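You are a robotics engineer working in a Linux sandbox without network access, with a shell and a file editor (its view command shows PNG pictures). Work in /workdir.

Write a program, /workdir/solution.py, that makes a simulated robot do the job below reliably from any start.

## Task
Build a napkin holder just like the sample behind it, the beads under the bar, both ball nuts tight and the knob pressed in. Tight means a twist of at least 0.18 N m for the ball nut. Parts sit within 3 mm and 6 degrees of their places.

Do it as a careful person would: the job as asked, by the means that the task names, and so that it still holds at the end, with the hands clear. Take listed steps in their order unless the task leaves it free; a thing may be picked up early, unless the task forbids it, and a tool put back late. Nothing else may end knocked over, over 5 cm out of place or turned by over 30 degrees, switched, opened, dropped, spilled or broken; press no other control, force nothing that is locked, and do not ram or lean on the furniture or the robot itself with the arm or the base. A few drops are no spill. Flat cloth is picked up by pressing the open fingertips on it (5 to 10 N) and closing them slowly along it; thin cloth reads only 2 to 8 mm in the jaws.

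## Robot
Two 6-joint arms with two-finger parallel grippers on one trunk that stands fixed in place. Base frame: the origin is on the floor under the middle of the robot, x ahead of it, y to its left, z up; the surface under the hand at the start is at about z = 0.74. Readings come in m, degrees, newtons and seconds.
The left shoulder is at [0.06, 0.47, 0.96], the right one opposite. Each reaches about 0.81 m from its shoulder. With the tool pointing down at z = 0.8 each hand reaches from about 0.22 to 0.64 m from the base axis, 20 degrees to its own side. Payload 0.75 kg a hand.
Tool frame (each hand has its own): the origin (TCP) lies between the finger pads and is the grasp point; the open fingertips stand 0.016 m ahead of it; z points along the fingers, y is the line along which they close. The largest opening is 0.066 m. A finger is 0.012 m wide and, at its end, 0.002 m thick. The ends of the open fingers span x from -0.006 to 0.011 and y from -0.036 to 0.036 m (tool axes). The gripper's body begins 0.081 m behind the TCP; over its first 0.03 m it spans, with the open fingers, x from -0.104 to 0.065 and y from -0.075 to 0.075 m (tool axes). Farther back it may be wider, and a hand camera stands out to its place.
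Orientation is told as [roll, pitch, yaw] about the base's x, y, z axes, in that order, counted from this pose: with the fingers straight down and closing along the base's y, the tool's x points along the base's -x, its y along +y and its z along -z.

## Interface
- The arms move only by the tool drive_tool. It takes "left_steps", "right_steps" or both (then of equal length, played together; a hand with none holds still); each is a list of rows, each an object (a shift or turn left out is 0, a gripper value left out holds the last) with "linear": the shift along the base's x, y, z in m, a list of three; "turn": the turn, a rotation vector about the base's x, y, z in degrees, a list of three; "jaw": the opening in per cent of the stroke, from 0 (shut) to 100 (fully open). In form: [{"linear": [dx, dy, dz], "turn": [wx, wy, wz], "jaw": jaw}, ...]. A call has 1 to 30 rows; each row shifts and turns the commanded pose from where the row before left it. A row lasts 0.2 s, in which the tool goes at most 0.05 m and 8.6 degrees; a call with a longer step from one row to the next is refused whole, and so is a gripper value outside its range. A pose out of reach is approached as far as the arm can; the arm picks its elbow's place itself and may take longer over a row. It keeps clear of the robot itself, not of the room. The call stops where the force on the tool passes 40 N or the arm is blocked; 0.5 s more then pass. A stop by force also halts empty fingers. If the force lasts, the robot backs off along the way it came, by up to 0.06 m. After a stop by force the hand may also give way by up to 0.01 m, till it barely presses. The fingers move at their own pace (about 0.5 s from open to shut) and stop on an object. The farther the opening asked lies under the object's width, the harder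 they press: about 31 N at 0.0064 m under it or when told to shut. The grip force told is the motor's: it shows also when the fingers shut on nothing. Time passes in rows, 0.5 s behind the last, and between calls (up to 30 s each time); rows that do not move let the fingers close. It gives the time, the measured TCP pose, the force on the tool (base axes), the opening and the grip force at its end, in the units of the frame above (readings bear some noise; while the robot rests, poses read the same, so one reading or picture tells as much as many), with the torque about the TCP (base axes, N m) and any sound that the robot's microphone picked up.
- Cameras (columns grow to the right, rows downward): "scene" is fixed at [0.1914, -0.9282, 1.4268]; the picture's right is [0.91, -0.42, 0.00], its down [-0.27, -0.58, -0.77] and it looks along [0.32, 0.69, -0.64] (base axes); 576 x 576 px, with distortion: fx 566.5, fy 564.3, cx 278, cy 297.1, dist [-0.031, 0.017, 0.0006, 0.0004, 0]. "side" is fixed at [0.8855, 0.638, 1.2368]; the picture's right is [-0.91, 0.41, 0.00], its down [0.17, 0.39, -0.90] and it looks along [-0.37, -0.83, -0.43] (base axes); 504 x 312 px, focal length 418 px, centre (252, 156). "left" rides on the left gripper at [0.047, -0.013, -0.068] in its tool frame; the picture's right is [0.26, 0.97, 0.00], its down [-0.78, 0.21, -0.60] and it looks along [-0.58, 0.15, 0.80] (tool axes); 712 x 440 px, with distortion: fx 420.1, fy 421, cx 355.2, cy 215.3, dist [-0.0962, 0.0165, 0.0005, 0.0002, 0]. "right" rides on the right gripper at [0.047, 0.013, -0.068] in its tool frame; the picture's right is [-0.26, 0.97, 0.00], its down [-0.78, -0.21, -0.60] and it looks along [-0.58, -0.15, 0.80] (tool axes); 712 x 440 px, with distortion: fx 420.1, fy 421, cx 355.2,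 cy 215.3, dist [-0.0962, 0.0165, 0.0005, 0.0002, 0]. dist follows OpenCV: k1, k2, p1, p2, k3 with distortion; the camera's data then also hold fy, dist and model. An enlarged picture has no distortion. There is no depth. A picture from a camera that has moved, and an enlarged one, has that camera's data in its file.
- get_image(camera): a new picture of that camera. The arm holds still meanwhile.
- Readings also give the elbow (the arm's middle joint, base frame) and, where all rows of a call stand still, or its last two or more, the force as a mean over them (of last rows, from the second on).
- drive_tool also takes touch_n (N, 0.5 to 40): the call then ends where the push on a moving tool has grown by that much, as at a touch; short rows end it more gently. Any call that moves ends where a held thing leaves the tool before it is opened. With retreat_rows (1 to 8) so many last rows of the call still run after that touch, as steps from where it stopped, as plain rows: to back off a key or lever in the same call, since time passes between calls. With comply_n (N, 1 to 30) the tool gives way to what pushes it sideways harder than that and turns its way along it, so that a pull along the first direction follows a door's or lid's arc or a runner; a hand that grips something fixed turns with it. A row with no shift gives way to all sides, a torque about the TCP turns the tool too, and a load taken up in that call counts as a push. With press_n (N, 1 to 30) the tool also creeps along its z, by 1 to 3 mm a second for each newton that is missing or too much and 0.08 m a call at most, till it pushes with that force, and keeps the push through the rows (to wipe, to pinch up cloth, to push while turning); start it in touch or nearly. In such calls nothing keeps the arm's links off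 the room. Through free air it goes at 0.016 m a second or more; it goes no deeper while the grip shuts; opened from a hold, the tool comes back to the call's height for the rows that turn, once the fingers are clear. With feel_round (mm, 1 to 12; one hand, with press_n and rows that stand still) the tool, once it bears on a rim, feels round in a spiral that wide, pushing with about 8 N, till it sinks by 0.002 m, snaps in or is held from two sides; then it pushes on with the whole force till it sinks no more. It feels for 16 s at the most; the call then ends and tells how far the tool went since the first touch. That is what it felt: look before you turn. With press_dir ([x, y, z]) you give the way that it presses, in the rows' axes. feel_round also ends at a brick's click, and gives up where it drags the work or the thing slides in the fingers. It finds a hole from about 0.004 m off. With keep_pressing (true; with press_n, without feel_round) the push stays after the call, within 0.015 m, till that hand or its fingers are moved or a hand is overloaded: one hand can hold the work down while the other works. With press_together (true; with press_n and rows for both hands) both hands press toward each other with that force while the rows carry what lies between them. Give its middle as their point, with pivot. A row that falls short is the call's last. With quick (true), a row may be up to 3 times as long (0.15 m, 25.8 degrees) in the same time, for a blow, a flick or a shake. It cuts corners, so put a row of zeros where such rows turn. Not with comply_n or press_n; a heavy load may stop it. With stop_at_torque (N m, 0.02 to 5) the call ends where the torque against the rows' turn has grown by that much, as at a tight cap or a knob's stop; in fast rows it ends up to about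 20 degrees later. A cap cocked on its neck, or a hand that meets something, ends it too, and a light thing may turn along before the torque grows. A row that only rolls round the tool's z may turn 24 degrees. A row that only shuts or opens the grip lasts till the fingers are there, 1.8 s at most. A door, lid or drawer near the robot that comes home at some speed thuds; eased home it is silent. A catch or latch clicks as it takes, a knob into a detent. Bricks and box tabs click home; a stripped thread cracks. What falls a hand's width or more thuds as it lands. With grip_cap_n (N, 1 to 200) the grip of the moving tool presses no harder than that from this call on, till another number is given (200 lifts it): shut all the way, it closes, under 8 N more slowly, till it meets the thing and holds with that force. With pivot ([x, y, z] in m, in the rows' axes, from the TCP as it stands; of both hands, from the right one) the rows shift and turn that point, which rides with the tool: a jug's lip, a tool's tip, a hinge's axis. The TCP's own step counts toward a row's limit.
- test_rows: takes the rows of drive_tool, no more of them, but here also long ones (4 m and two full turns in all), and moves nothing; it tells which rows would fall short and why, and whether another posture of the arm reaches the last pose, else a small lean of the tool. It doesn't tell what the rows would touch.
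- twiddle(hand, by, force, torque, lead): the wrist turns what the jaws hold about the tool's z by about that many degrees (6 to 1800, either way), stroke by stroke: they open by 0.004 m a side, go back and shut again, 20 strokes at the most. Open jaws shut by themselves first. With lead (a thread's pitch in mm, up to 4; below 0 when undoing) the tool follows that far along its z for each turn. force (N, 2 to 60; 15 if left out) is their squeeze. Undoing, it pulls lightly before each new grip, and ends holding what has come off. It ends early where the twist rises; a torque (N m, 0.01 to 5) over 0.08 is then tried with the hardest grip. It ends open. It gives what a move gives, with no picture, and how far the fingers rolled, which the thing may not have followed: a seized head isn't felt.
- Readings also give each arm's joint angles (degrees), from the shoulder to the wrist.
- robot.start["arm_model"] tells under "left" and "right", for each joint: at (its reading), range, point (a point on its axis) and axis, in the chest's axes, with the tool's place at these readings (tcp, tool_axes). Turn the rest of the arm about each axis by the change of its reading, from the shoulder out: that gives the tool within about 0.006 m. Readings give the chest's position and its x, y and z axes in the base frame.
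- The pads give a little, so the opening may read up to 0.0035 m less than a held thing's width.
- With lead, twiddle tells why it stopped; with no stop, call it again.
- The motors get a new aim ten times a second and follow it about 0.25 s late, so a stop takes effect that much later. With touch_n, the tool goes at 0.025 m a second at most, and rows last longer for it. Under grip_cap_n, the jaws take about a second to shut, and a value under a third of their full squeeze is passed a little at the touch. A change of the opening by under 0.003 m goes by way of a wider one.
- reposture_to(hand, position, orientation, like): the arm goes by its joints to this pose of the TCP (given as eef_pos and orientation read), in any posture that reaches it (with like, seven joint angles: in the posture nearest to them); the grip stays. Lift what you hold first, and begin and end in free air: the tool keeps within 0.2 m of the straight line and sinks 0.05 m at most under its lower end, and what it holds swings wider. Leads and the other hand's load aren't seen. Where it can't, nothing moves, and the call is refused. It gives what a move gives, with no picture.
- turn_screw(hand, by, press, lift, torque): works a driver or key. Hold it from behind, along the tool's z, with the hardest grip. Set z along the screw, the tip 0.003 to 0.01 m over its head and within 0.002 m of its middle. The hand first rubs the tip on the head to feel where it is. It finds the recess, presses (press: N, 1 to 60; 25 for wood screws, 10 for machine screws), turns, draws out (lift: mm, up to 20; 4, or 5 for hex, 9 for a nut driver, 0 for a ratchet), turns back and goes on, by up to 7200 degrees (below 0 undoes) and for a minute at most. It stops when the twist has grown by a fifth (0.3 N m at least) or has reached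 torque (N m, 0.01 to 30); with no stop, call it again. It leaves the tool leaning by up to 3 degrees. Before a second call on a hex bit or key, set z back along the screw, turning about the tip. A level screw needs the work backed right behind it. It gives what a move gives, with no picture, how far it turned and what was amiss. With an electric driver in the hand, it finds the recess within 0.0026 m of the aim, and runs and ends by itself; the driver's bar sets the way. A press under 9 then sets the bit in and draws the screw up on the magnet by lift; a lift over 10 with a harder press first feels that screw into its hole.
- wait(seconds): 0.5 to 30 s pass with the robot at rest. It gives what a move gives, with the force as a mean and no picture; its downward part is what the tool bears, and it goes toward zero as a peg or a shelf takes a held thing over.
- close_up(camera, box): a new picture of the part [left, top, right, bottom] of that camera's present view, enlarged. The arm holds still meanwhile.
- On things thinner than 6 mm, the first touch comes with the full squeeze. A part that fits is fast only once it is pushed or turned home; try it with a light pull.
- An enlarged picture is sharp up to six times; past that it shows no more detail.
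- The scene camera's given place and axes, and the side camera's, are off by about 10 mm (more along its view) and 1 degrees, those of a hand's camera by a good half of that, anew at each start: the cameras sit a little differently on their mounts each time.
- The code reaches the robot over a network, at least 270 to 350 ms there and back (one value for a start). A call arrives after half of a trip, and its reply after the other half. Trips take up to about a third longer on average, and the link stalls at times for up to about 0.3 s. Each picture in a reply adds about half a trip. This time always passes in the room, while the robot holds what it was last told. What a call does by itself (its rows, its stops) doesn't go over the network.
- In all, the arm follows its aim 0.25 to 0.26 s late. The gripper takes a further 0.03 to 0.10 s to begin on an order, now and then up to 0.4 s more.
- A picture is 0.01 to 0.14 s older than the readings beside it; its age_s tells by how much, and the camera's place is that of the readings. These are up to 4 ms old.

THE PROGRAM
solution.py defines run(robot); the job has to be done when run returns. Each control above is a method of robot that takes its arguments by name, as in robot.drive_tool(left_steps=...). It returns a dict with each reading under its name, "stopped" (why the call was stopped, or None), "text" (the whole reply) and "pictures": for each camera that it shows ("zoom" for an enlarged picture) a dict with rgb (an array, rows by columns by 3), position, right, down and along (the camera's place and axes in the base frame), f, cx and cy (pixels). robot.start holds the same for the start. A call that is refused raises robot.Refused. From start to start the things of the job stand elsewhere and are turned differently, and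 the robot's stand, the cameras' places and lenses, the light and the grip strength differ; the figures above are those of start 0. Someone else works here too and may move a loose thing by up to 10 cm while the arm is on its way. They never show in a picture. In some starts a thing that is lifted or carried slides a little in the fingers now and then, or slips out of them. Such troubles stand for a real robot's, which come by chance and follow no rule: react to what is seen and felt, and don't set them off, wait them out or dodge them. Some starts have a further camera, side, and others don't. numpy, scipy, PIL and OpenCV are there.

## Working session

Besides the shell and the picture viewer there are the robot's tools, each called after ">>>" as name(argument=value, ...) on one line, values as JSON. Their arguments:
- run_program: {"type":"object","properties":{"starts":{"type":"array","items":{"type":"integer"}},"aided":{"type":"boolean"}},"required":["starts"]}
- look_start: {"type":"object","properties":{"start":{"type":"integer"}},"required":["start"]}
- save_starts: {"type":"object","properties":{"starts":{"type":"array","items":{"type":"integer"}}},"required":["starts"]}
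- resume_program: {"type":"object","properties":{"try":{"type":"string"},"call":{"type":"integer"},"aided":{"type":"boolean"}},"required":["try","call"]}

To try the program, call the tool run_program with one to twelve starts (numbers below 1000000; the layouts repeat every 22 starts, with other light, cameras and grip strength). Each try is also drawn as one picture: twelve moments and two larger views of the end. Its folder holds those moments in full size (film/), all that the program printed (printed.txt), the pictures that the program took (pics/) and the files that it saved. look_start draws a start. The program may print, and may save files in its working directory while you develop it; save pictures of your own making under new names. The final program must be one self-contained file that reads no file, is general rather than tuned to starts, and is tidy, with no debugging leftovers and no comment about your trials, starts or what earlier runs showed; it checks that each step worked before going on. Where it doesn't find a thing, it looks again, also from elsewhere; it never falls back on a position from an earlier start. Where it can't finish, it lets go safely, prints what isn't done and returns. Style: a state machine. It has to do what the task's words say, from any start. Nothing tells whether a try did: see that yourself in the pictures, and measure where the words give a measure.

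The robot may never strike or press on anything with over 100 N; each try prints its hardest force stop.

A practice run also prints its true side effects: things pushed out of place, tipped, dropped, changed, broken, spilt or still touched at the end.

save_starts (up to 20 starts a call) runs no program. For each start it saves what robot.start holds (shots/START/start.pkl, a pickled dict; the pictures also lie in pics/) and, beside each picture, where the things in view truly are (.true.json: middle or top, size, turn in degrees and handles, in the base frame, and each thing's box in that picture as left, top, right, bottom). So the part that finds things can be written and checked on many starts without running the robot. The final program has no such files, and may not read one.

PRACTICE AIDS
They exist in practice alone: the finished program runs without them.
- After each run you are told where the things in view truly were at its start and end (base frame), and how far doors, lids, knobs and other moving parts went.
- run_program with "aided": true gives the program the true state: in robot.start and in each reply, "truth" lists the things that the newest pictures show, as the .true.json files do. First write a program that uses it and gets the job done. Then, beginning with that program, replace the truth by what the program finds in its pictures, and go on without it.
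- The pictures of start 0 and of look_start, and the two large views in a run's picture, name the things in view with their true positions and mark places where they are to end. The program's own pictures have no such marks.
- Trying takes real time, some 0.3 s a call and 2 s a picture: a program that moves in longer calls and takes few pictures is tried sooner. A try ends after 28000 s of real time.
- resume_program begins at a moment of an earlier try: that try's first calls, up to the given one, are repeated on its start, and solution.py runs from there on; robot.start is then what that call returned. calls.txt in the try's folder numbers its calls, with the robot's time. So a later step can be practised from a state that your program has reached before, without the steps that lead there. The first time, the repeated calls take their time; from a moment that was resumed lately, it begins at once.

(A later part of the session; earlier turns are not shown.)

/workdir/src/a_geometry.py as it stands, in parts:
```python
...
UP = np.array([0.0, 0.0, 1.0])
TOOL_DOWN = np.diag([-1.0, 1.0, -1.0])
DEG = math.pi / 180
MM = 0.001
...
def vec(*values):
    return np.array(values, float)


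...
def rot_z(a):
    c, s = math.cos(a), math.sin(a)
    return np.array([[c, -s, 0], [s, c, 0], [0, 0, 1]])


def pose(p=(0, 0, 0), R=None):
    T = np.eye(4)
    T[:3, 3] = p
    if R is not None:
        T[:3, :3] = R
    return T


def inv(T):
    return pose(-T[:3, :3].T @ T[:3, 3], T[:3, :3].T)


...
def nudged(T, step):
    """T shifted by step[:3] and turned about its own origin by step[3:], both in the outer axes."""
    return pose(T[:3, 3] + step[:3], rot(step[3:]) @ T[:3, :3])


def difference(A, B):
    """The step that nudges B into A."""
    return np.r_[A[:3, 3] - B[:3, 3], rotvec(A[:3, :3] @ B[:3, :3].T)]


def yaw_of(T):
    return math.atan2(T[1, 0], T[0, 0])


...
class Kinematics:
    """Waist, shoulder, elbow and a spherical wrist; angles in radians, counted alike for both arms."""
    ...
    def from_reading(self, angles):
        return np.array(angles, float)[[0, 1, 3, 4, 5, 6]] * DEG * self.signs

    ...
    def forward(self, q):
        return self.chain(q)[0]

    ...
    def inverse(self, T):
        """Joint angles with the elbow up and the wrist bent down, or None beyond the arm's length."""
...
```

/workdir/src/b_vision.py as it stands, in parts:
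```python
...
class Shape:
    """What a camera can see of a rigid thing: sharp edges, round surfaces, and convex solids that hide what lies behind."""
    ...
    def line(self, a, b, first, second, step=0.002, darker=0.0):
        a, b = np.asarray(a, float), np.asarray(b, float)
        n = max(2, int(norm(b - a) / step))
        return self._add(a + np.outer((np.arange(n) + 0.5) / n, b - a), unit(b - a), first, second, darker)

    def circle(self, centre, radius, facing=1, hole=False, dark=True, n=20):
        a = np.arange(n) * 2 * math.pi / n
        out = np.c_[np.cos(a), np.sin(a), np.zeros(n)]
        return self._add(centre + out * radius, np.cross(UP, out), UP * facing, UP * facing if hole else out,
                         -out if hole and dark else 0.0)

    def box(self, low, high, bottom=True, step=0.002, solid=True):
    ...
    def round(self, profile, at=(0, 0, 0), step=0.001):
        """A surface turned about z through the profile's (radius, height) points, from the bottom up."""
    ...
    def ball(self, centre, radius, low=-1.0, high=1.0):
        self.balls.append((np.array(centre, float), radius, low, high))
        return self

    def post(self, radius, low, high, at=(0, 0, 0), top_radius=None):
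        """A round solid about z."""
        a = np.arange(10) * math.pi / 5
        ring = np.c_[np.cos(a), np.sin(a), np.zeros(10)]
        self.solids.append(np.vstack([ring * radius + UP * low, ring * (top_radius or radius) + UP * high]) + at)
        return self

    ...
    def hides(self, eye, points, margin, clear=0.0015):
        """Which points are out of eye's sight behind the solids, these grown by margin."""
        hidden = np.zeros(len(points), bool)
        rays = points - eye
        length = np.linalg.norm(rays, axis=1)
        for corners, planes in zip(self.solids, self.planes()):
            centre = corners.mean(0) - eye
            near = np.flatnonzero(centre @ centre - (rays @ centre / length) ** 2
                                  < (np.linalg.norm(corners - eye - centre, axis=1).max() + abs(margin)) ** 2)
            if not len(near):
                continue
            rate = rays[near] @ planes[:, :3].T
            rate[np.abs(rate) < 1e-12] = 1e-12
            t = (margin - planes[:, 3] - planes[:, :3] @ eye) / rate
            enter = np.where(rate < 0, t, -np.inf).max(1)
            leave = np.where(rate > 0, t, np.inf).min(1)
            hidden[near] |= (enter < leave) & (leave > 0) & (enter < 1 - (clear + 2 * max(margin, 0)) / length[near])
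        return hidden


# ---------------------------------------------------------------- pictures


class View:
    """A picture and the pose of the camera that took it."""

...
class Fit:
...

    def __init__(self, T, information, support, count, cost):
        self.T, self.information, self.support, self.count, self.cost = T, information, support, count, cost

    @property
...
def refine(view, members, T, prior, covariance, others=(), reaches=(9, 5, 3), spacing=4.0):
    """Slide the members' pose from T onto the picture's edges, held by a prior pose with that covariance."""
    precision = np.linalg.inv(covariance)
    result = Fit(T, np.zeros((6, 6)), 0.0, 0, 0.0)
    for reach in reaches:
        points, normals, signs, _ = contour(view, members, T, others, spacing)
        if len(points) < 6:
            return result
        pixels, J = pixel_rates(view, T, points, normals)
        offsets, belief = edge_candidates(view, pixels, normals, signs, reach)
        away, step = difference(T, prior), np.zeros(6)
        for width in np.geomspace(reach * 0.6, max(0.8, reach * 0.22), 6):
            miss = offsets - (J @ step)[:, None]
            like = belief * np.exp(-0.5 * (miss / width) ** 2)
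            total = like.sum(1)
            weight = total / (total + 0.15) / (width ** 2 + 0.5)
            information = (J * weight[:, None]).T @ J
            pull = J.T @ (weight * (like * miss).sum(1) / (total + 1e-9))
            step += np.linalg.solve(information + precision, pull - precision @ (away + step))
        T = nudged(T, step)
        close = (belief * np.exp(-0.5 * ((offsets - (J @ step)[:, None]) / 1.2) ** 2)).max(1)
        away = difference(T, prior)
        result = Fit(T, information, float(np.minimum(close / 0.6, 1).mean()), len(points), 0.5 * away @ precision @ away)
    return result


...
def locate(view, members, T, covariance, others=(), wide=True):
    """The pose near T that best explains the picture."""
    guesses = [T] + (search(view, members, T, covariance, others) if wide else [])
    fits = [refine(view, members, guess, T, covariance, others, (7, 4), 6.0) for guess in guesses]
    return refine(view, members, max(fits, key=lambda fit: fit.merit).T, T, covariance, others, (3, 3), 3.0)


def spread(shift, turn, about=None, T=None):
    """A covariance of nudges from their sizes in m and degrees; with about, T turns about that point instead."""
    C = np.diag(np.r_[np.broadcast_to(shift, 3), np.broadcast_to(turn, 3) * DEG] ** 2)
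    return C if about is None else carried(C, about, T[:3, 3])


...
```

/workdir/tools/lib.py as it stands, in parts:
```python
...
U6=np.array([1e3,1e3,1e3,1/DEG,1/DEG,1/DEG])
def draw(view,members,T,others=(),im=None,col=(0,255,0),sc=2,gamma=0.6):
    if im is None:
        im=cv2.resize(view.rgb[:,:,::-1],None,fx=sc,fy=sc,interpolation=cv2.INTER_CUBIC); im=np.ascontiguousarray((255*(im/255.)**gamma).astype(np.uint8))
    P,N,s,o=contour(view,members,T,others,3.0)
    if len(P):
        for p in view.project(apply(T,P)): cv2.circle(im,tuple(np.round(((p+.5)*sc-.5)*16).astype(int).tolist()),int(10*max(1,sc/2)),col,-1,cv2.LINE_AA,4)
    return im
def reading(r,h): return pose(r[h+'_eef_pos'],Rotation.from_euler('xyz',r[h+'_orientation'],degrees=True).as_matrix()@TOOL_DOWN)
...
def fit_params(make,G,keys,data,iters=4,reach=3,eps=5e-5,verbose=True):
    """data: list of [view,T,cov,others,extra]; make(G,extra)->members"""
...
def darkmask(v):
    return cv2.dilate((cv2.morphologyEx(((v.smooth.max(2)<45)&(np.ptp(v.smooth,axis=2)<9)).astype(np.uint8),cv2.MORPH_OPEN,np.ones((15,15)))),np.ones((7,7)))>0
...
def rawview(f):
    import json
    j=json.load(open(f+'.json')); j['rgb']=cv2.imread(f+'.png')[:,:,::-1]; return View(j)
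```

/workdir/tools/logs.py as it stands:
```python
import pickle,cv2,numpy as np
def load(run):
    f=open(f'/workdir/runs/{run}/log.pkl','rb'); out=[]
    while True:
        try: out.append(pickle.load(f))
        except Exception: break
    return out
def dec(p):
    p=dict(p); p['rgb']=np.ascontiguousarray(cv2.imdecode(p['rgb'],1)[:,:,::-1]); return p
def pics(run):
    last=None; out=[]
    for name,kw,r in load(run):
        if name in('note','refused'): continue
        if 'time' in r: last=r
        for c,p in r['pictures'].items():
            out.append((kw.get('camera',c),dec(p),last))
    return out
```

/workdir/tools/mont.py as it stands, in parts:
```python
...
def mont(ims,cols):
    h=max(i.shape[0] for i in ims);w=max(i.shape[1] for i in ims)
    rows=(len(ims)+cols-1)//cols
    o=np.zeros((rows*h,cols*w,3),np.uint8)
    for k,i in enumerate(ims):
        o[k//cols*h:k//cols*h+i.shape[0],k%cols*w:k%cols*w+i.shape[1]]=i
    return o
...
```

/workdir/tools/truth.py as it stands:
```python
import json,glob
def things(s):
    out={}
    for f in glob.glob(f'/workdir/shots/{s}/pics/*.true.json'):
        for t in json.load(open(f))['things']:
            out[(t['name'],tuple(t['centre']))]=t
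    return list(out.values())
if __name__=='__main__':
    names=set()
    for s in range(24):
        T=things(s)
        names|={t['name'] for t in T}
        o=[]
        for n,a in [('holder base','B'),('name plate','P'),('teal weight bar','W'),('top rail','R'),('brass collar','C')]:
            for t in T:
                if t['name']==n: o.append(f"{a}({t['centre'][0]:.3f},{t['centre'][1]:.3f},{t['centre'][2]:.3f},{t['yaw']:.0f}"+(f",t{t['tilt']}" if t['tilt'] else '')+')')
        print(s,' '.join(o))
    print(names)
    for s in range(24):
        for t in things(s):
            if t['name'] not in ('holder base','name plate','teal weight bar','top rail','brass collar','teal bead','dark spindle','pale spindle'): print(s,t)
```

View /workdir/view/a.png

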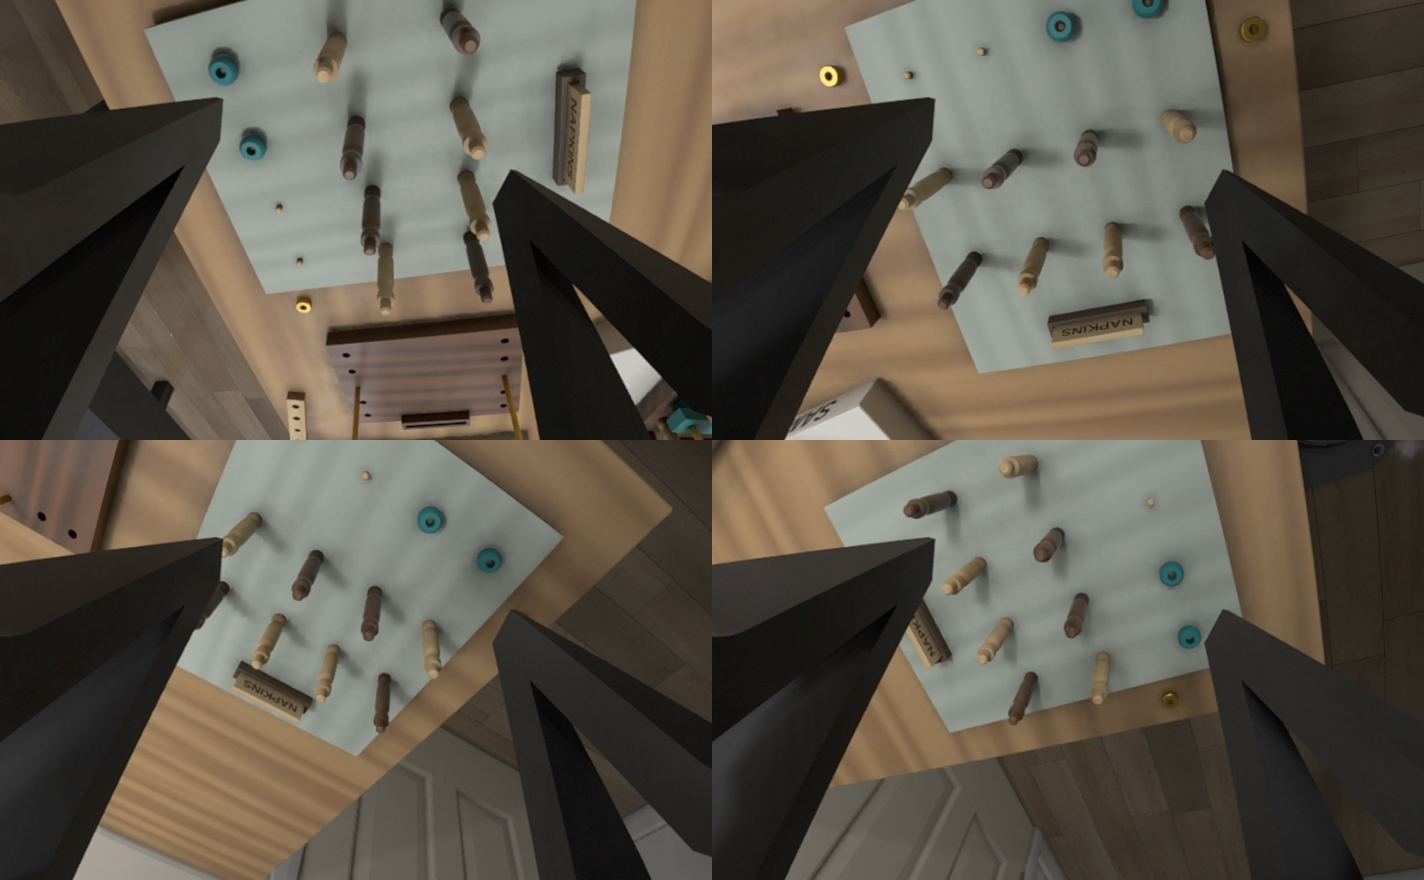

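View /workdir/view/b.png

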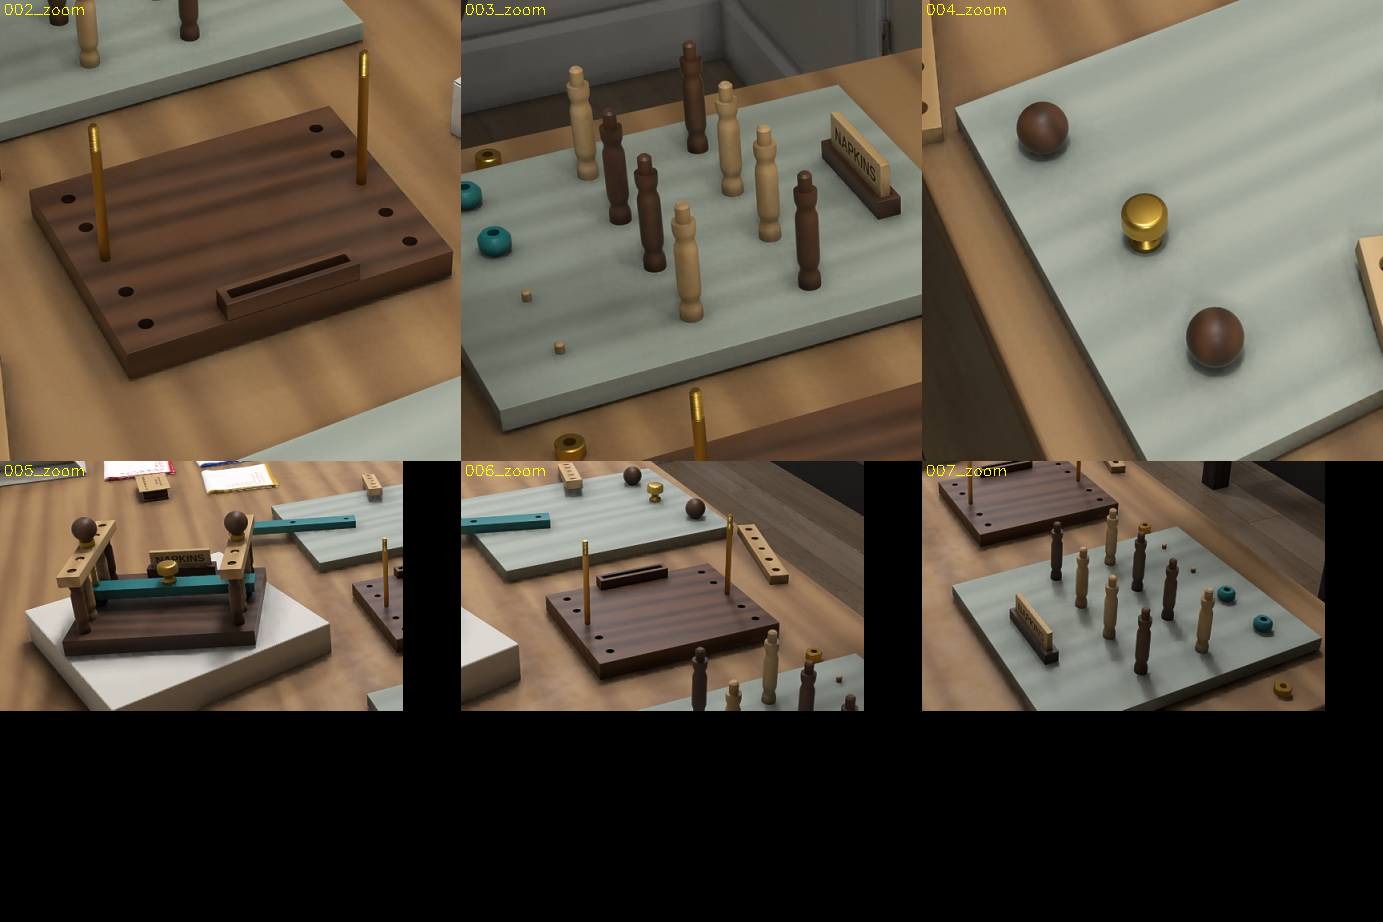

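```bash
cd /workdir/tools; cat > t_sp.py <<'E'
from lib import *
from truth import things
def spindle(g):
    R,r=g['R'],g['r']
    prof=[(R-.001,0),(R,.0015),(R,g['a']),(g['n'],g['b']),(R,g['c']),(g['Rm'],.030),(R,g['d']),(g['n'],g['e']),(R,g['f']),(R,g['h']-.0015),(R-.001,g['h'])]
    s=Shape().round(prof).round([(r,g['h']),(r,g['t']-.001),(r-.001,g['t'])])
    s.circle((0,0,g['h']),R-.0007,n=16).circle((0,0,g['t']),r-.0007,n=12).circle((0,0,0.0003),R-.0004,facing=-1,n=16)
    return s.post(g['n'],0,g['h']).post(R-.0005,g['c'],g['d']).post(R-.0005,0,g['a']).post(R-.0005,g['f'],g['h']).post(r-.0003,g['h'],g['t'])
G=dict(R=.0065,r=.0037,a=.006,b=.010,c=.016,d=.044,e=.050,f=.054,h=.060,t=.070,n=.005,Rm=.0065,x1=-.030,x2=.040,y1=.028,y2=.084,tx=.150,ty=.120)
def make(g,_):
    sp=spindle(g)
    return [(Shape().box((-g['tx'],-g['ty'],-.016),(g['tx'],g['ty'],0),bottom=False,step=.004),np.eye(4))]+[(sp,pose((x,k*y,0))) for x in (g['x1'],g['x2']) for y in (g['y1'],g['y2']) for k in (-1,1)]
def tray_truth(s):
    T=[t for t in things(s) if 'spindle' in t['name']]
    c=np.mean([t['centre'] for t in T],0); P=np.array([t['centre'] for t in T])[:,:2]-c[:2]
    u=np.linalg.svd(P)[2][1]; u=u*np.sign(u[0]); R=rot_z(math.atan2(u[1],u[0]))
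    return pose(vec(c[0],c[1],.756)-R[:,0]*.005,R)
if __name__=='__main__':
    data=[]
    for s in (0,1,6,8):
        T=tray_truth(s)
        for c,p,r in pics(f'005_start{s}')[31:47:2]:
            v=View(p); v.blind=darkmask(v)
            f=locate(v,make(G,0),T,spread(.008,2.5,v.T[:3,3],T)); print('%.2f'%f.support,end=' ')
            if f.support>.5: data.append([v,f.T,spread(.02,3),(),0])
    T=tray_truth(0)
    for n in ('003','007'):
        v=rawview(f'/workdir/runs/003_start0/pics/{n}_zoom')
        f=locate(v,make(G,0),T,spread(.012,1.2,v.T[:3,3],T)); print('%.2f'%f.support,end=' ')
        data.append([v,f.T,spread(.02,3),(),0])
    G=fit_params(make,G,[k for k in G if k not in('tx','ty')],data,iters=5)
    cv2.imwrite('/workdir/view/a.png',mont([draw(d[0],make(G,0),d[1],sc=2)[:900,:1150] for d in data[-2:-1]+data[:1]],1))
E
time python3 t_sp.py
```

```text
0.84 0.90 0.87 0.83 0.82 0.84 0.86 0.88 0.84 0.83 0.88 0.81 0.81 0.83 0.85 0.87 0.84 0.89 0.84 0.83 0.82 0.82 0.87 0.86 0.87 0.86 0.87 0.85 0.86 0.84 0.86 0.86 0.90 0.93 sup 0.854 R=6.45 r=3.84 a=5.09 b=10.45 c=18.06 d=42.13 e=50.20 f=55.30 h=60.58 t=70.05 n=4.87 Rm=5.95 x1=-30.04 x2=39.94 y1=27.96 y2=83.90
sup 0.875 R=6.40 r=4.04 a=3.95 b=10.24 c=18.24 d=40.16 e=51.09 f=56.21 h=61.14 t=69.85 n=5.25 Rm=5.98 x1=-30.08 x2=39.92 y1=27.96 y2=83.86
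real	0m17.259s
user	0m16.819s
sys	0m0.482s
```

View /workdir/view/a.png

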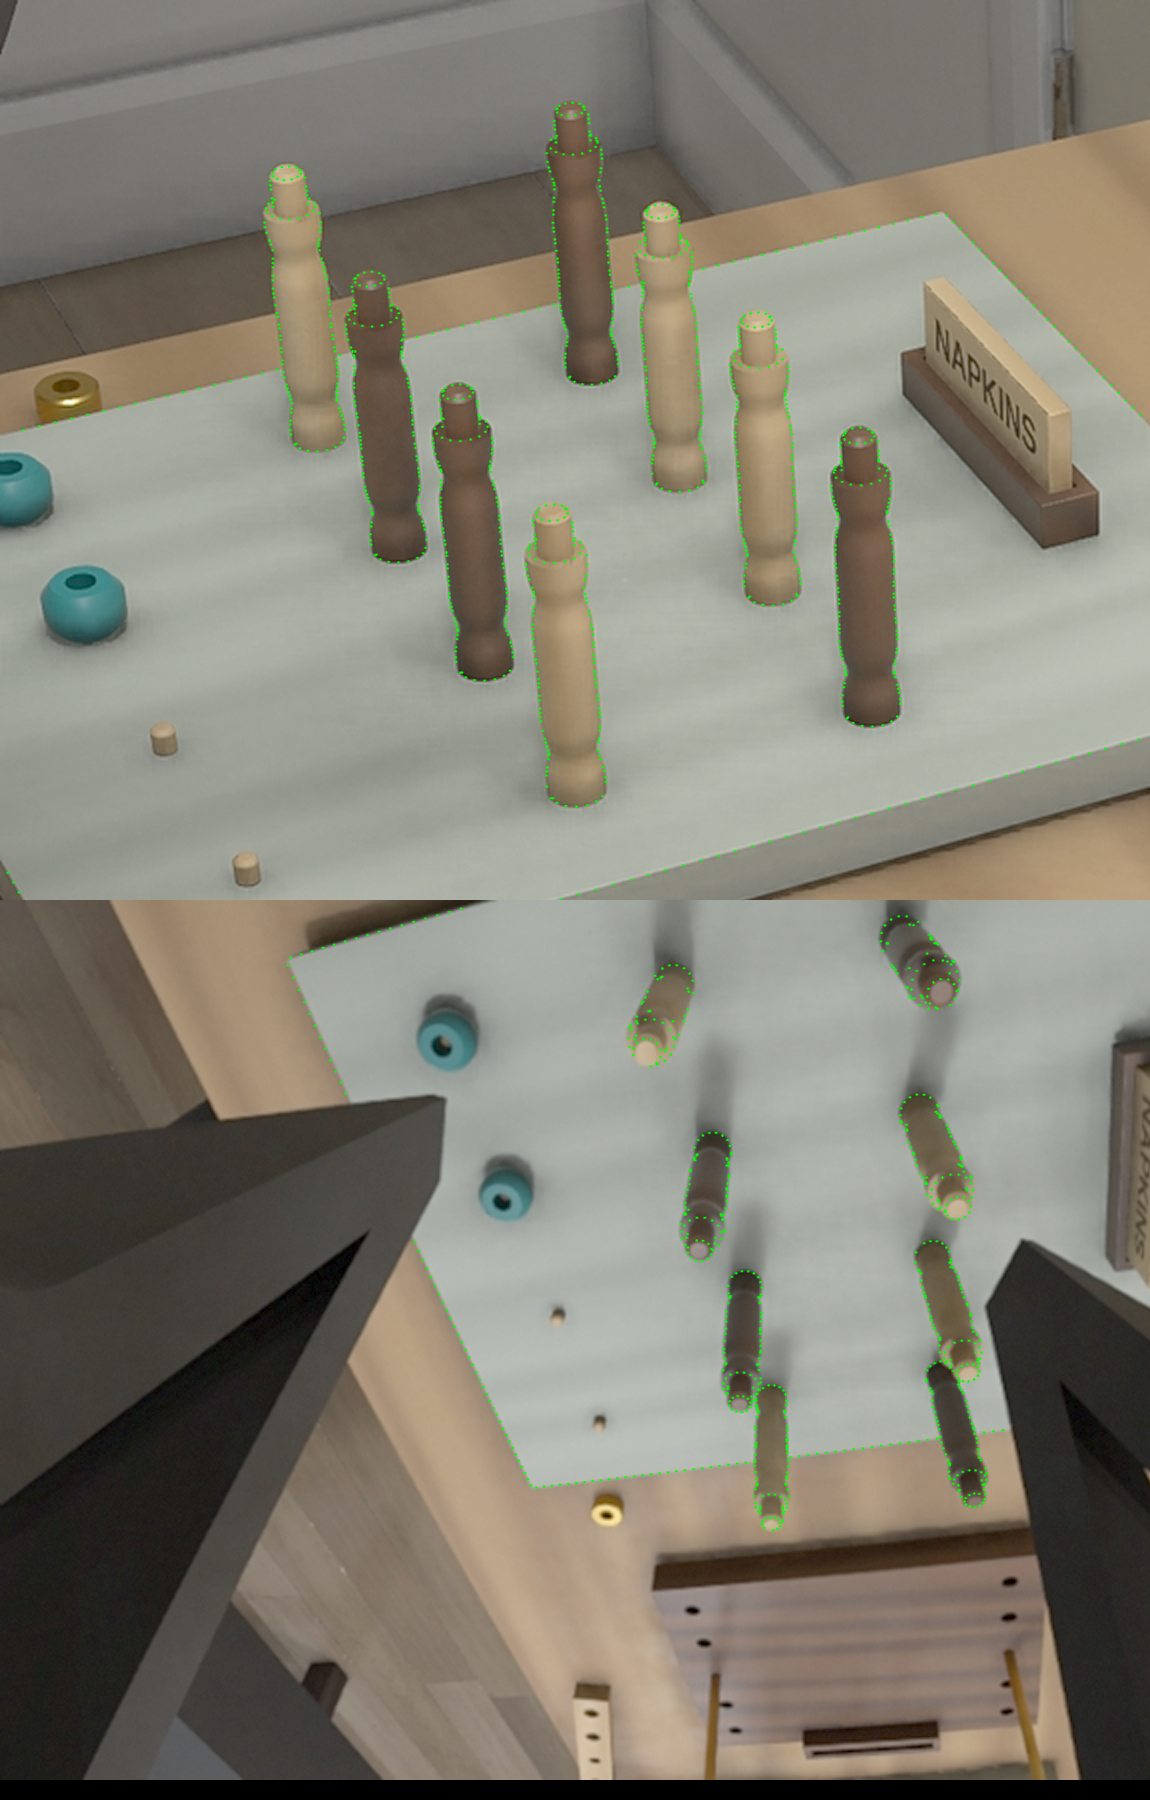

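```bash
cd /workdir; cat tools/t_fric.py; cat > src/c_shapes.py <<'E'


# ---------------------------------------------------------------- the kit, in mm

TABLE_Z = 0.740
TRAY_Z = TABLE_Z + 16 * MM
BASE_Z = TABLE_Z + 18 * MM
ROD_X, ROD_TOP = 80 * MM, 93 * MM
HOLES_Y = vec(-60, -31, 31, 60) * MM
SLOT_Y = -70 * MM
RACK = [(x * MM, y * MM) for x in (-30, 40) for y in (-84, -28, 28, 84)]


def mm(*values):
    return np.array(values, float) * MM


def slot_holder(shape, y):
    shape.box(mm(-40, -7.4, 0) + vec(0, y, 0), mm(40, 7.4, 11.8) + vec(0, y, 0), bottom=False)
    for k in (-1, 1):
        for a, b, inward in ((mm(-35.5, 3.5 * k, 11.8), mm(35.5, 3.5 * k, 11.8), vec(0, -k, 0)),
                             (mm(35.5 * k, -3.5, 11.8), mm(35.5 * k, 3.5, 11.8), vec(-k, 0, 0))):
            shape.line(a + vec(0, y, 0), b + vec(0, y, 0), UP, UP, darker=inward)
    return shape


def base_shape():
    shape = Shape().box(mm(-98, -78, -18), mm(98, 78, 0), bottom=False, step=0.004)
    for x in (-ROD_X, ROD_X):
        for y in HOLES_Y:
            shape.circle(vec(x, y, 0), 4 * MM, hole=True)
        shape.round(mm((2.75, 2), (2.75, 91.5), (1.8, 92.5)), (x, 0, 0), 0.002).post(2.9 * MM, 0, ROD_TOP, (x, 0, 0))
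        shape.circle(vec(x, 0, 92.4 * MM), 1.8 * MM, n=10)
    return slot_holder(shape, SLOT_Y)


def tray_shape():
    return Shape().box(mm(-150, -120, -16), mm(150, 120, 0), bottom=False, step=0.004)


def spindle_shape():
    shape = Shape().round(mm((3, -41), (4, -40), (4, -30)))
    shape.round(mm((5.6, -30), (6.4, -28.5), (6.4, -26), (5.2, -20), (6.3, -12), (6.1, 0), (6.3, 11), (5.2, 21),
                   (6.4, 26), (6.4, 29.5), (5.6, 30.7))).round(mm((4, 30.7), (4, 39), (3, 40)))
    shape.circle(mm(0, 0, 30.7), 5.8 * MM, n=16).circle(mm(0, 0, -29.7), 6 * MM, facing=-1, n=16)
    shape.circle(mm(0, 0, 40), 3.2 * MM, n=12).circle(mm(0, 0, -41), 3.2 * MM, facing=-1, n=12)
    return shape.post(6.2 * MM, -30 * MM, 30.5 * MM).post(3.9 * MM, -41 * MM, 40 * MM)


def bead_shape():
    shape = Shape().ball(mm(0, 0, 0), 9.2 * MM, -6 * MM, 6 * MM)
    for k in (-1, 1):
        shape.circle(mm(0, 0, 6 * k), 3.4 * MM, k, hole=True).circle(mm(0, 0, 6 * k), 6.9 * MM, k)
        shape.post(9.1 * MM, 0, 6 * MM * k, top_radius=7 * MM)
    return shape


def collar_shape():
    shape = Shape().round(mm((7.2, -4), (8, -3.2), (8, 3.2), (7.2, 4))).post(8 * MM, -4 * MM, 4 * MM)
    for k in (-1, 1):
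        shape.circle(mm(0, 0, 4 * k), 3.4 * MM, k, hole=True).circle(mm(0, 0, 3.8 * k), 7.6 * MM, k, n=32)
    return shape


def strip_shape(half_length, half_width, holes):
    shape = Shape().box(mm(-half_length, -half_width, -6), mm(half_length, half_width, 6))
    for x, radius in holes:
        for k in (-1, 1):
            shape.circle(mm(x, 0, 6 * k), radius * MM, k, hole=True)
    return shape


def rail_shape():
    return strip_shape(75, 11, [(0, 3.6), (-31, 4.2), (31, 4.2), (-60, 4.2), (60, 4.2)])


def bar_shape():
    return strip_shape(94, 12, [(0, 3.6), (-80, 3.8), (80, 3.8)])


def plate_shape():
    return Shape().box(mm(-35, -3, -14), mm(35, 3, 14))


def nut_shape():
    shape = Shape().ball(mm(0, 0, 0), 12 * MM, -11 * MM)
    for k in (-1, 1):
        shape.post(12 * MM, 0, 7 * MM * k, top_radius=9.7 * MM).post(9.7 * MM, 7 * MM * k, 11.5 * MM * k, top_radius=4 * MM)
    return shape


def knob_shape():
    shape = Shape().round(mm((7, 0), (7, 2), (4.5, 5), (4.5, 8), (9, 11), (10, 13), (10, 18), (8, 20)))
    return shape.circle(mm(0, 0, 20), 8 * MM).post(9.8 * MM, 11 * MM, 20 * MM).post(5 * MM, 0, 11 * MM)


def finger_edges(width):
    """The outline of the two fingers that their own camera sees, in the tool's axes."""
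    shape = Shape()
    for k in (-1, 1):
        def at(x, y, z):
            return vec(x * MM, k * (width / 2 + y * MM), z * MM)
        inward, front = vec(0, -k, 0), vec(1, 0, 0)
        near, far, notch = at(7.61, 0.52, 18.39), at(-2.65, 0.52, 17.84), at(1.34, 2.19, -0.51)
        shape.line(near, far, inward, inward, 0.0005, -UP).line(far, at(-16.49, 4.12, -22.96), inward, inward, 0.0007, front)
        shape.line(at(7.61, 1.47, 18.39), at(15.58, 18.57, -21.24), front, front, 0.0007, inward)
        for a, b in ((near, at(15.32, 4.12, -21.25)), (notch, at(6.47, 4.44, -25.27)), (notch, at(-7.55, 4.44, -26.03))):
            shape.line(a, b, inward, inward, 0.001)
    return shape


def finger_solid(width, k):
    corners = mm((7.6, 0.3, 18.4), (-2.7, 0.3, 18.2), (7.6, 1.8, 18.4), (-2.7, 1.8, 18.2),
                 (21, 6, -50), (-26, 6, -50), (21.5, 31, -50), (-26, 31, -50))
    return (corners + vec(0, width / 2, 0)) * vec(1, k, 1)
E
cat > src/d_calibration.py <<'E'


# ---------------------------------------------------------------- calibration


class Belief:
    """A joint Gaussian belief about named groups of numbers, fed with seen poses."""

    def __init__(self):
        self.mean, self.covariance, self.slots = np.zeros(0), np.zeros((0, 0)), {}

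    def __getitem__(self, name):
        return self.mean[self.slots[name]]

    def reset(self, name, mean, sigma):
        if name not in self.slots:
            self.slots[name] = np.arange(len(mean)) + len(self.mean)
            self.mean = np.pad(self.mean, (0, len(mean)))
            self.covariance = np.pad(self.covariance, (0, len(mean)))
        slot = self.slots[name]
        self.mean[slot] = mean
        self.covariance[slot] = self.covariance[:, slot] = 0
        self.loosen(name, sigma)

    def loosen(self, name, sigma):
        self.covariance[self.slots[name], self.slots[name]] += np.square(sigma)

    def linearise(self, function, names, at=None):
        """A pose as a function of the named groups: its value, and how it is nudged by each number of the belief."""
        values = (self.mean if at is None else at).copy()
        T = function(*(values[self.slots[name]] for name in names))
        J = np.zeros((6, len(values)))
        for i in np.concatenate([self.slots[name] for name in names]):
            values[i] += 1e-5
            other = function(*(values[self.slots[name]] for name in names))
            values[i] -= 1e-5
            turn = other[:3, :3] @ T[:3, :3].T
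            J[:, i] = np.r_[other[:3, 3] - T[:3, 3], turn[2, 1], turn[0, 2], turn[1, 0]] / 1e-5
        return T, J

    def predict(self, function, names):
        T, J = self.linearise(function, names)
        return T, J @ self.covariance @ J.T

    def update(self, function, names, seen, noise, gate=math.inf, at=None):
        """Take in a seen value of the pose, unless it is too unlikely; tells how unlikely it was."""
        around = self.mean if at is None else at
        for _ in range(2 if at is None else 1):
            T, J = self.linearise(function, names, around)
            miss = difference(seen, T) - J @ (self.mean - around)
            S = np.linalg.inv(J @ self.covariance @ J.T + noise)
            gain = self.covariance @ J.T @ S
            around = self.mean + gain @ miss
        surprise = float(miss @ S @ miss)
        if surprise < gate:
            self.mean = around
            keep = np.eye(len(around)) - gain @ J
            self.covariance = keep @ self.covariance @ keep.T + gain @ noise @ gain.T
        return surprise


def level_pose(place, z):
    return pose((place[0], place[1], z), rot_z(place[2]))


def camera_pose(picture):
    u, _, vt = np.linalg.svd(np.c_[picture["right"], picture["down"], picture["along"]])
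    return pose(picture["position"], u @ vt)


def tool_reading(reply, hand):
    turn = Rotation.from_euler("xyz", reply[hand + "_orientation"], degrees=True).as_matrix()
    return pose(reply[hand + "_eef_pos"], turn @ TOOL_DOWN)
E
python3 - <<'E'
import re
p='/workdir/src/b_vision.py'; s=open(p).read()
s=s.replace('''    def __init__(self, T, information, support, count, cost):
        self.T, self.information, self.support, self.count, self.cost = T, information, support, count, cost
''','''    def __init__(self, T, information, support, count, cost, pull=np.zeros(6)):
        self.T, self.information, self.support, self.count, self.cost = T, information, support, count, cost
        self.pull = pull

    def measurement(self):
        """The pose that the picture alone tells, and its covariance."""
        covariance = np.linalg.inv(self.information + np.linalg.inv(spread(0.05, 30)))
        return nudged(self.T, covariance @ self.pull), covariance / TRUST
''')
s=s.replace('''len(points), 0.5 * away @ precision @ away)''','''len(points),
                     0.5 * away @ precision @ away, precision @ away)''')
s=s.replace('''# ---------------------------------------------------------------- pictures

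''','''# ---------------------------------------------------------------- pictures

TRUST = 0.15    # neighbouring contour points share their errors, so each counts as this much of a measurement

''')
open(p,'w').write(s)
E
cd tools; cat > t_ekf.py <<'E'
from lib import *
from t_sp import tray_truth
for s in (0,1,6,8):
  P=pics(f'005_start{s}'); st=load(f'005_start{s}')[0][2]
  for h,sl in (('right',slice(4,26)),('left',slice(31,47))):
    K=Kinematics(st['arm_model'][h],st['chest position']); p0=[p for c,p,r in P[:4] if c==h][0]
    mount0=inv(reading(st,h))@camera_pose(p0)
    if h=='right':
        tr=[t for t in st['truth'] if t['name']=='holder base'][0]; L0=vec(*tr['centre'][:2],tr['yaw']*DEG); z=BASE_Z; mem=[(base_shape(),np.eye(4))]
    else:
        T=tray_truth(s); L0=vec(*T[:2,3],yaw_of(T)); z=TRAY_Z; sp=spindle_shape(); mem=[(tray_shape(),np.eye(4))]+[(sp,pose((x,y,.030))) for x,y in RACK]
    def fresh():
        B=Belief(); B.reset('j',np.zeros(6),vec(1.2,1.2,1.2,2.5,2.5,2.5)*DEG); B.reset('s',np.zeros(6),np.r_[.008,.008,.008,vec(.5,.5,.01)*DEG]); B.reset('m',np.zeros(6),np.r_[.005,.005,.007,vec(.5,.5,.5)*DEG]); B.reset('L',L0,vec(.001,.001,.5*DEG)); return B
    B=fresh(); rec=[]; sur=[]
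    for c,p,r in P[sl]:
        qs=[K.from_reading(r[h+'_joint angles']),K.inverse(reading(r,h)),K.inverse(camera_pose(p)@inv(mount0))]
        q=np.mean(qs,0)
        def cam(j,s_,m,q=q): return nudged(pose(K.shoulder),s_)@pose(-K.shoulder)@K.forward(q+j)@nudged(mount0,m)
        v=View(p); v.blind=darkmask(v); v.T=cam(B['j'],B['s'],B['m'])
        def fn(j,s_,m,L,cam=cam,V=v.T): return V@inv(cam(j,s_,m))@level_pose(L,z)
        T,C=B.predict(fn,'jsmL'); floor=spread(.00025,.04,v.T[:3,3],T)
        f=locate(v,mem,T,C*2+floor*4,wide=len(rec)<4); M,R=f.measurement()
        rec.append((fn,M,R+floor)); sur.append(B.update(fn,'jsmL',M,R+floor))
    B2=fresh(); sur2=[B2.update(fn,'jsmL',M,R,at=B.mean) for fn,M,R in rec]
    v=View(p0); v.T=mount0; f=locate(v,[(finger_edges(st[h+'_gripper_width']),np.eye(4))],np.eye(4),spread(.007,.6,v.T[:3,3],np.eye(4)))
    mf=inv(f.T)@mount0; mk=nudged(mount0,B2['m'])
    print(s,h,'sur',np.round(sur).astype(int),np.round(np.mean(sur2),1)); print('   finger frame in kin frame',(difference(mk@inv(mf),np.eye(4))*U6).round(2),'sd',(np.sqrt(np.diag(B2.covariance))[B2.slots['m']]*U6).round(2),'stand',(B2['s']*U6).round(1), 'j',(B2['j']/DEG).round(1))
E
time python3 t_ekf.py
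```

```text
from lib import *
def grav(K,q):
    T,P,A=K.chain(q)
    ms=[((P[1]+P[2])/2,.8,1),((P[2]+P[3])/2,.9,2),(P[3]+(T[:3,3]-P[3])*.4,.9,5)]
    g=np.array([sum(np.cross(c-P[j],-UP*m*9.8)@A[j] for c,m,k in ms if k>=j) for j in range(6)])
    g2=np.array([np.cross(T[:3,0]*.03,-UP*9.8)@A[j] for j in range(6)])
    return g,g2
for run in ['005_start0','005_start1','005_start6','005_start8']:
    L=load(run); st=L[0][2]
    for h in('right','left'):
        K=Kinematics(st['arm_model'][h],st['chest position']); T0=reading(st,h); D=[]; prev=K.inverse(T0)
        for n,kw,r in L:
            if n=='drive_tool': last=r
            if n=='note' and r[0]==h:
                q=K.inverse(reading(last,h)); c=K.inverse(r[1])
                if np.abs(c-prev).max()>1e-3: D.append((r[1],q,np.sign(c-prev)*(np.abs(c-prev)>1.5*DEG),*grav(K,q)))
                prev=c
        def res(x,full=0):
            R=[]
            for C,q,s,g,g2 in D:
                C2=pose(C[:3,3]+x[:3]*1e-3,C[:3,:3]@T0[:3,:3].T@rot(x[3:6]*DEG)@T0[:3,:3])
                c=K.inverse(C2)
                if c is None: c=q
                R.append((q-c)/DEG-(x[6:12]-x[12:18]*s+x[18:24]*g+x[24:30]*g2))
            R=np.array(R)
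            return R if full else np.r_[R.ravel()/.2,x[:3]/5,x[3:6]/2,x[6:12]/1,x[18:30]/2]
        x=least_squares(res,np.zeros(30),loss='soft_l1').x
        print(run[4:],h[0],st[h+'_orientation'],x[:6].round(1),'\n   b',x[6:12].round(2),'d',x[12:18].round(2),'g',x[19:23].round(2),'g2',x[27:30].round(1),'e',res(x,1).std(0).round(2))
0 right sur [4 1 1 2 7 2 0 1 2 0 1 2 1 1 1 1 1 1 1 0 1 0] 1.4
   finger frame in kin frame [-0.13 -0.18 -0.26  0.11 -0.07  0.04] sd [0.28 0.49 0.66 0.05 0.06 0.49] stand [-10.5  -1.5  -0.1   0.   -0.2  -0. ] j [-1.   0.4 -0.2  2.7 -2.5 -0.2]
0 left sur [1 3 1 3 2 7 2 1 2 2 1 2 2 4 1 1] 2.2
   finger frame in kin frame [ 0.08  0.91 -0.22 -0.23 -0.14 -0.28] sd [0.26 0.5  0.71 0.05 0.05 0.49] stand [ 5.7  0.9 -0.3 -0.3  0.5  0. ] j [ 0.1 -0.  -0.8  0.1  2.7 -1. ]
1 right sur [4 1 2 3 1 0 1 0 1 1 1 1 1 0 0 1 0 1 5 4 1 0] 1.4
   finger frame in kin frame [ 0.17 -0.08 -1.34  0.3  -0.23 -0.29] sd [0.33 0.56 0.55 0.05 0.06 0.49] stand [ 6.5  1.8 -2.4  0.1 -0.1 -0. ] j [-0.6  0.1  0.   0.7  2.3 -1.6]
1 left sur [8 2 1 2 3 2 2 2 2 1 1 1 0 1 1 1] 1.8
   finger frame in kin frame [-0.2   0.19 -0.83 -0.14 -0.15  0.1 ] sd [0.24 0.53 0.59 0.04 0.05 0.49] stand [ 1.9  2.6  0.1 -0.2 -0.2  0. ] j [ 1.   0.4 -0.1 -3.2  0.7  5.9]
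6 right sur [1 1 1 0 0 1 1 2 0 0 0 1 0 1 1 1 1 1 0 0 0 1] 0.7
   finger frame in kin frame [ 0.09 -0.32 -0.91  0.25 -0.15 -0.01] sd [0.3  0.55 0.67 0.06 0.06 0.49] stand [ 0.4  0.1 -1.  -0.1  0.3  0. ] j [ 0.6 -0.4  0.2 -1.3 -0.5 -0.1]
6 left sur [5 0 1 1 2 2 2 3 1 2 3 1 0 1 0 3] 1.7
   finger frame in kin frame [-0.12  0.27 -0.25 -0.19 -0.14  0.01] sd [0.25 0.53 0.6  0.04 0.05 0.49] stand [ 5.8  3.3 -0.1 -0.2  0.4  0. ] j [ 1.2 -0.1 -0.5 -3.4  2.5 -0.1]
8 right sur [2 4 1 0 1 0 1 1 1 0 3 0 0 1 7 3 0 1 1 1 1 1] 1.4
   finger frame in kin frame [ 0.16 -0.44 -0.38  0.2  -0.18  0.14] sd [0.34 0.64 0.92 0.06 0.06 0.49] stand [-1.3 -1.3 -0.6 -0.  -0.2  0. ] j [ 0.4  0.2  0.2 -0.6 -0.9 -1.9]
8 left sur [4 1 1 1 0 1 1 1 1 1 1 0 1 2 1 1] 1.2
   finger frame in kin frame [ 0.16  0.2  -0.05 -0.27 -0.16  0.12] sd [0.29 0.56 0.68 0.05 0.06 0.49] stand [-0.6  1.2  1.4 -0.3 -0.3  0. ] j [ 1.2  0.2  0.4 -3.  -0.5 -0.2]
real	0m15.216s
user	0m15.065s
sys	0m0.235s
```

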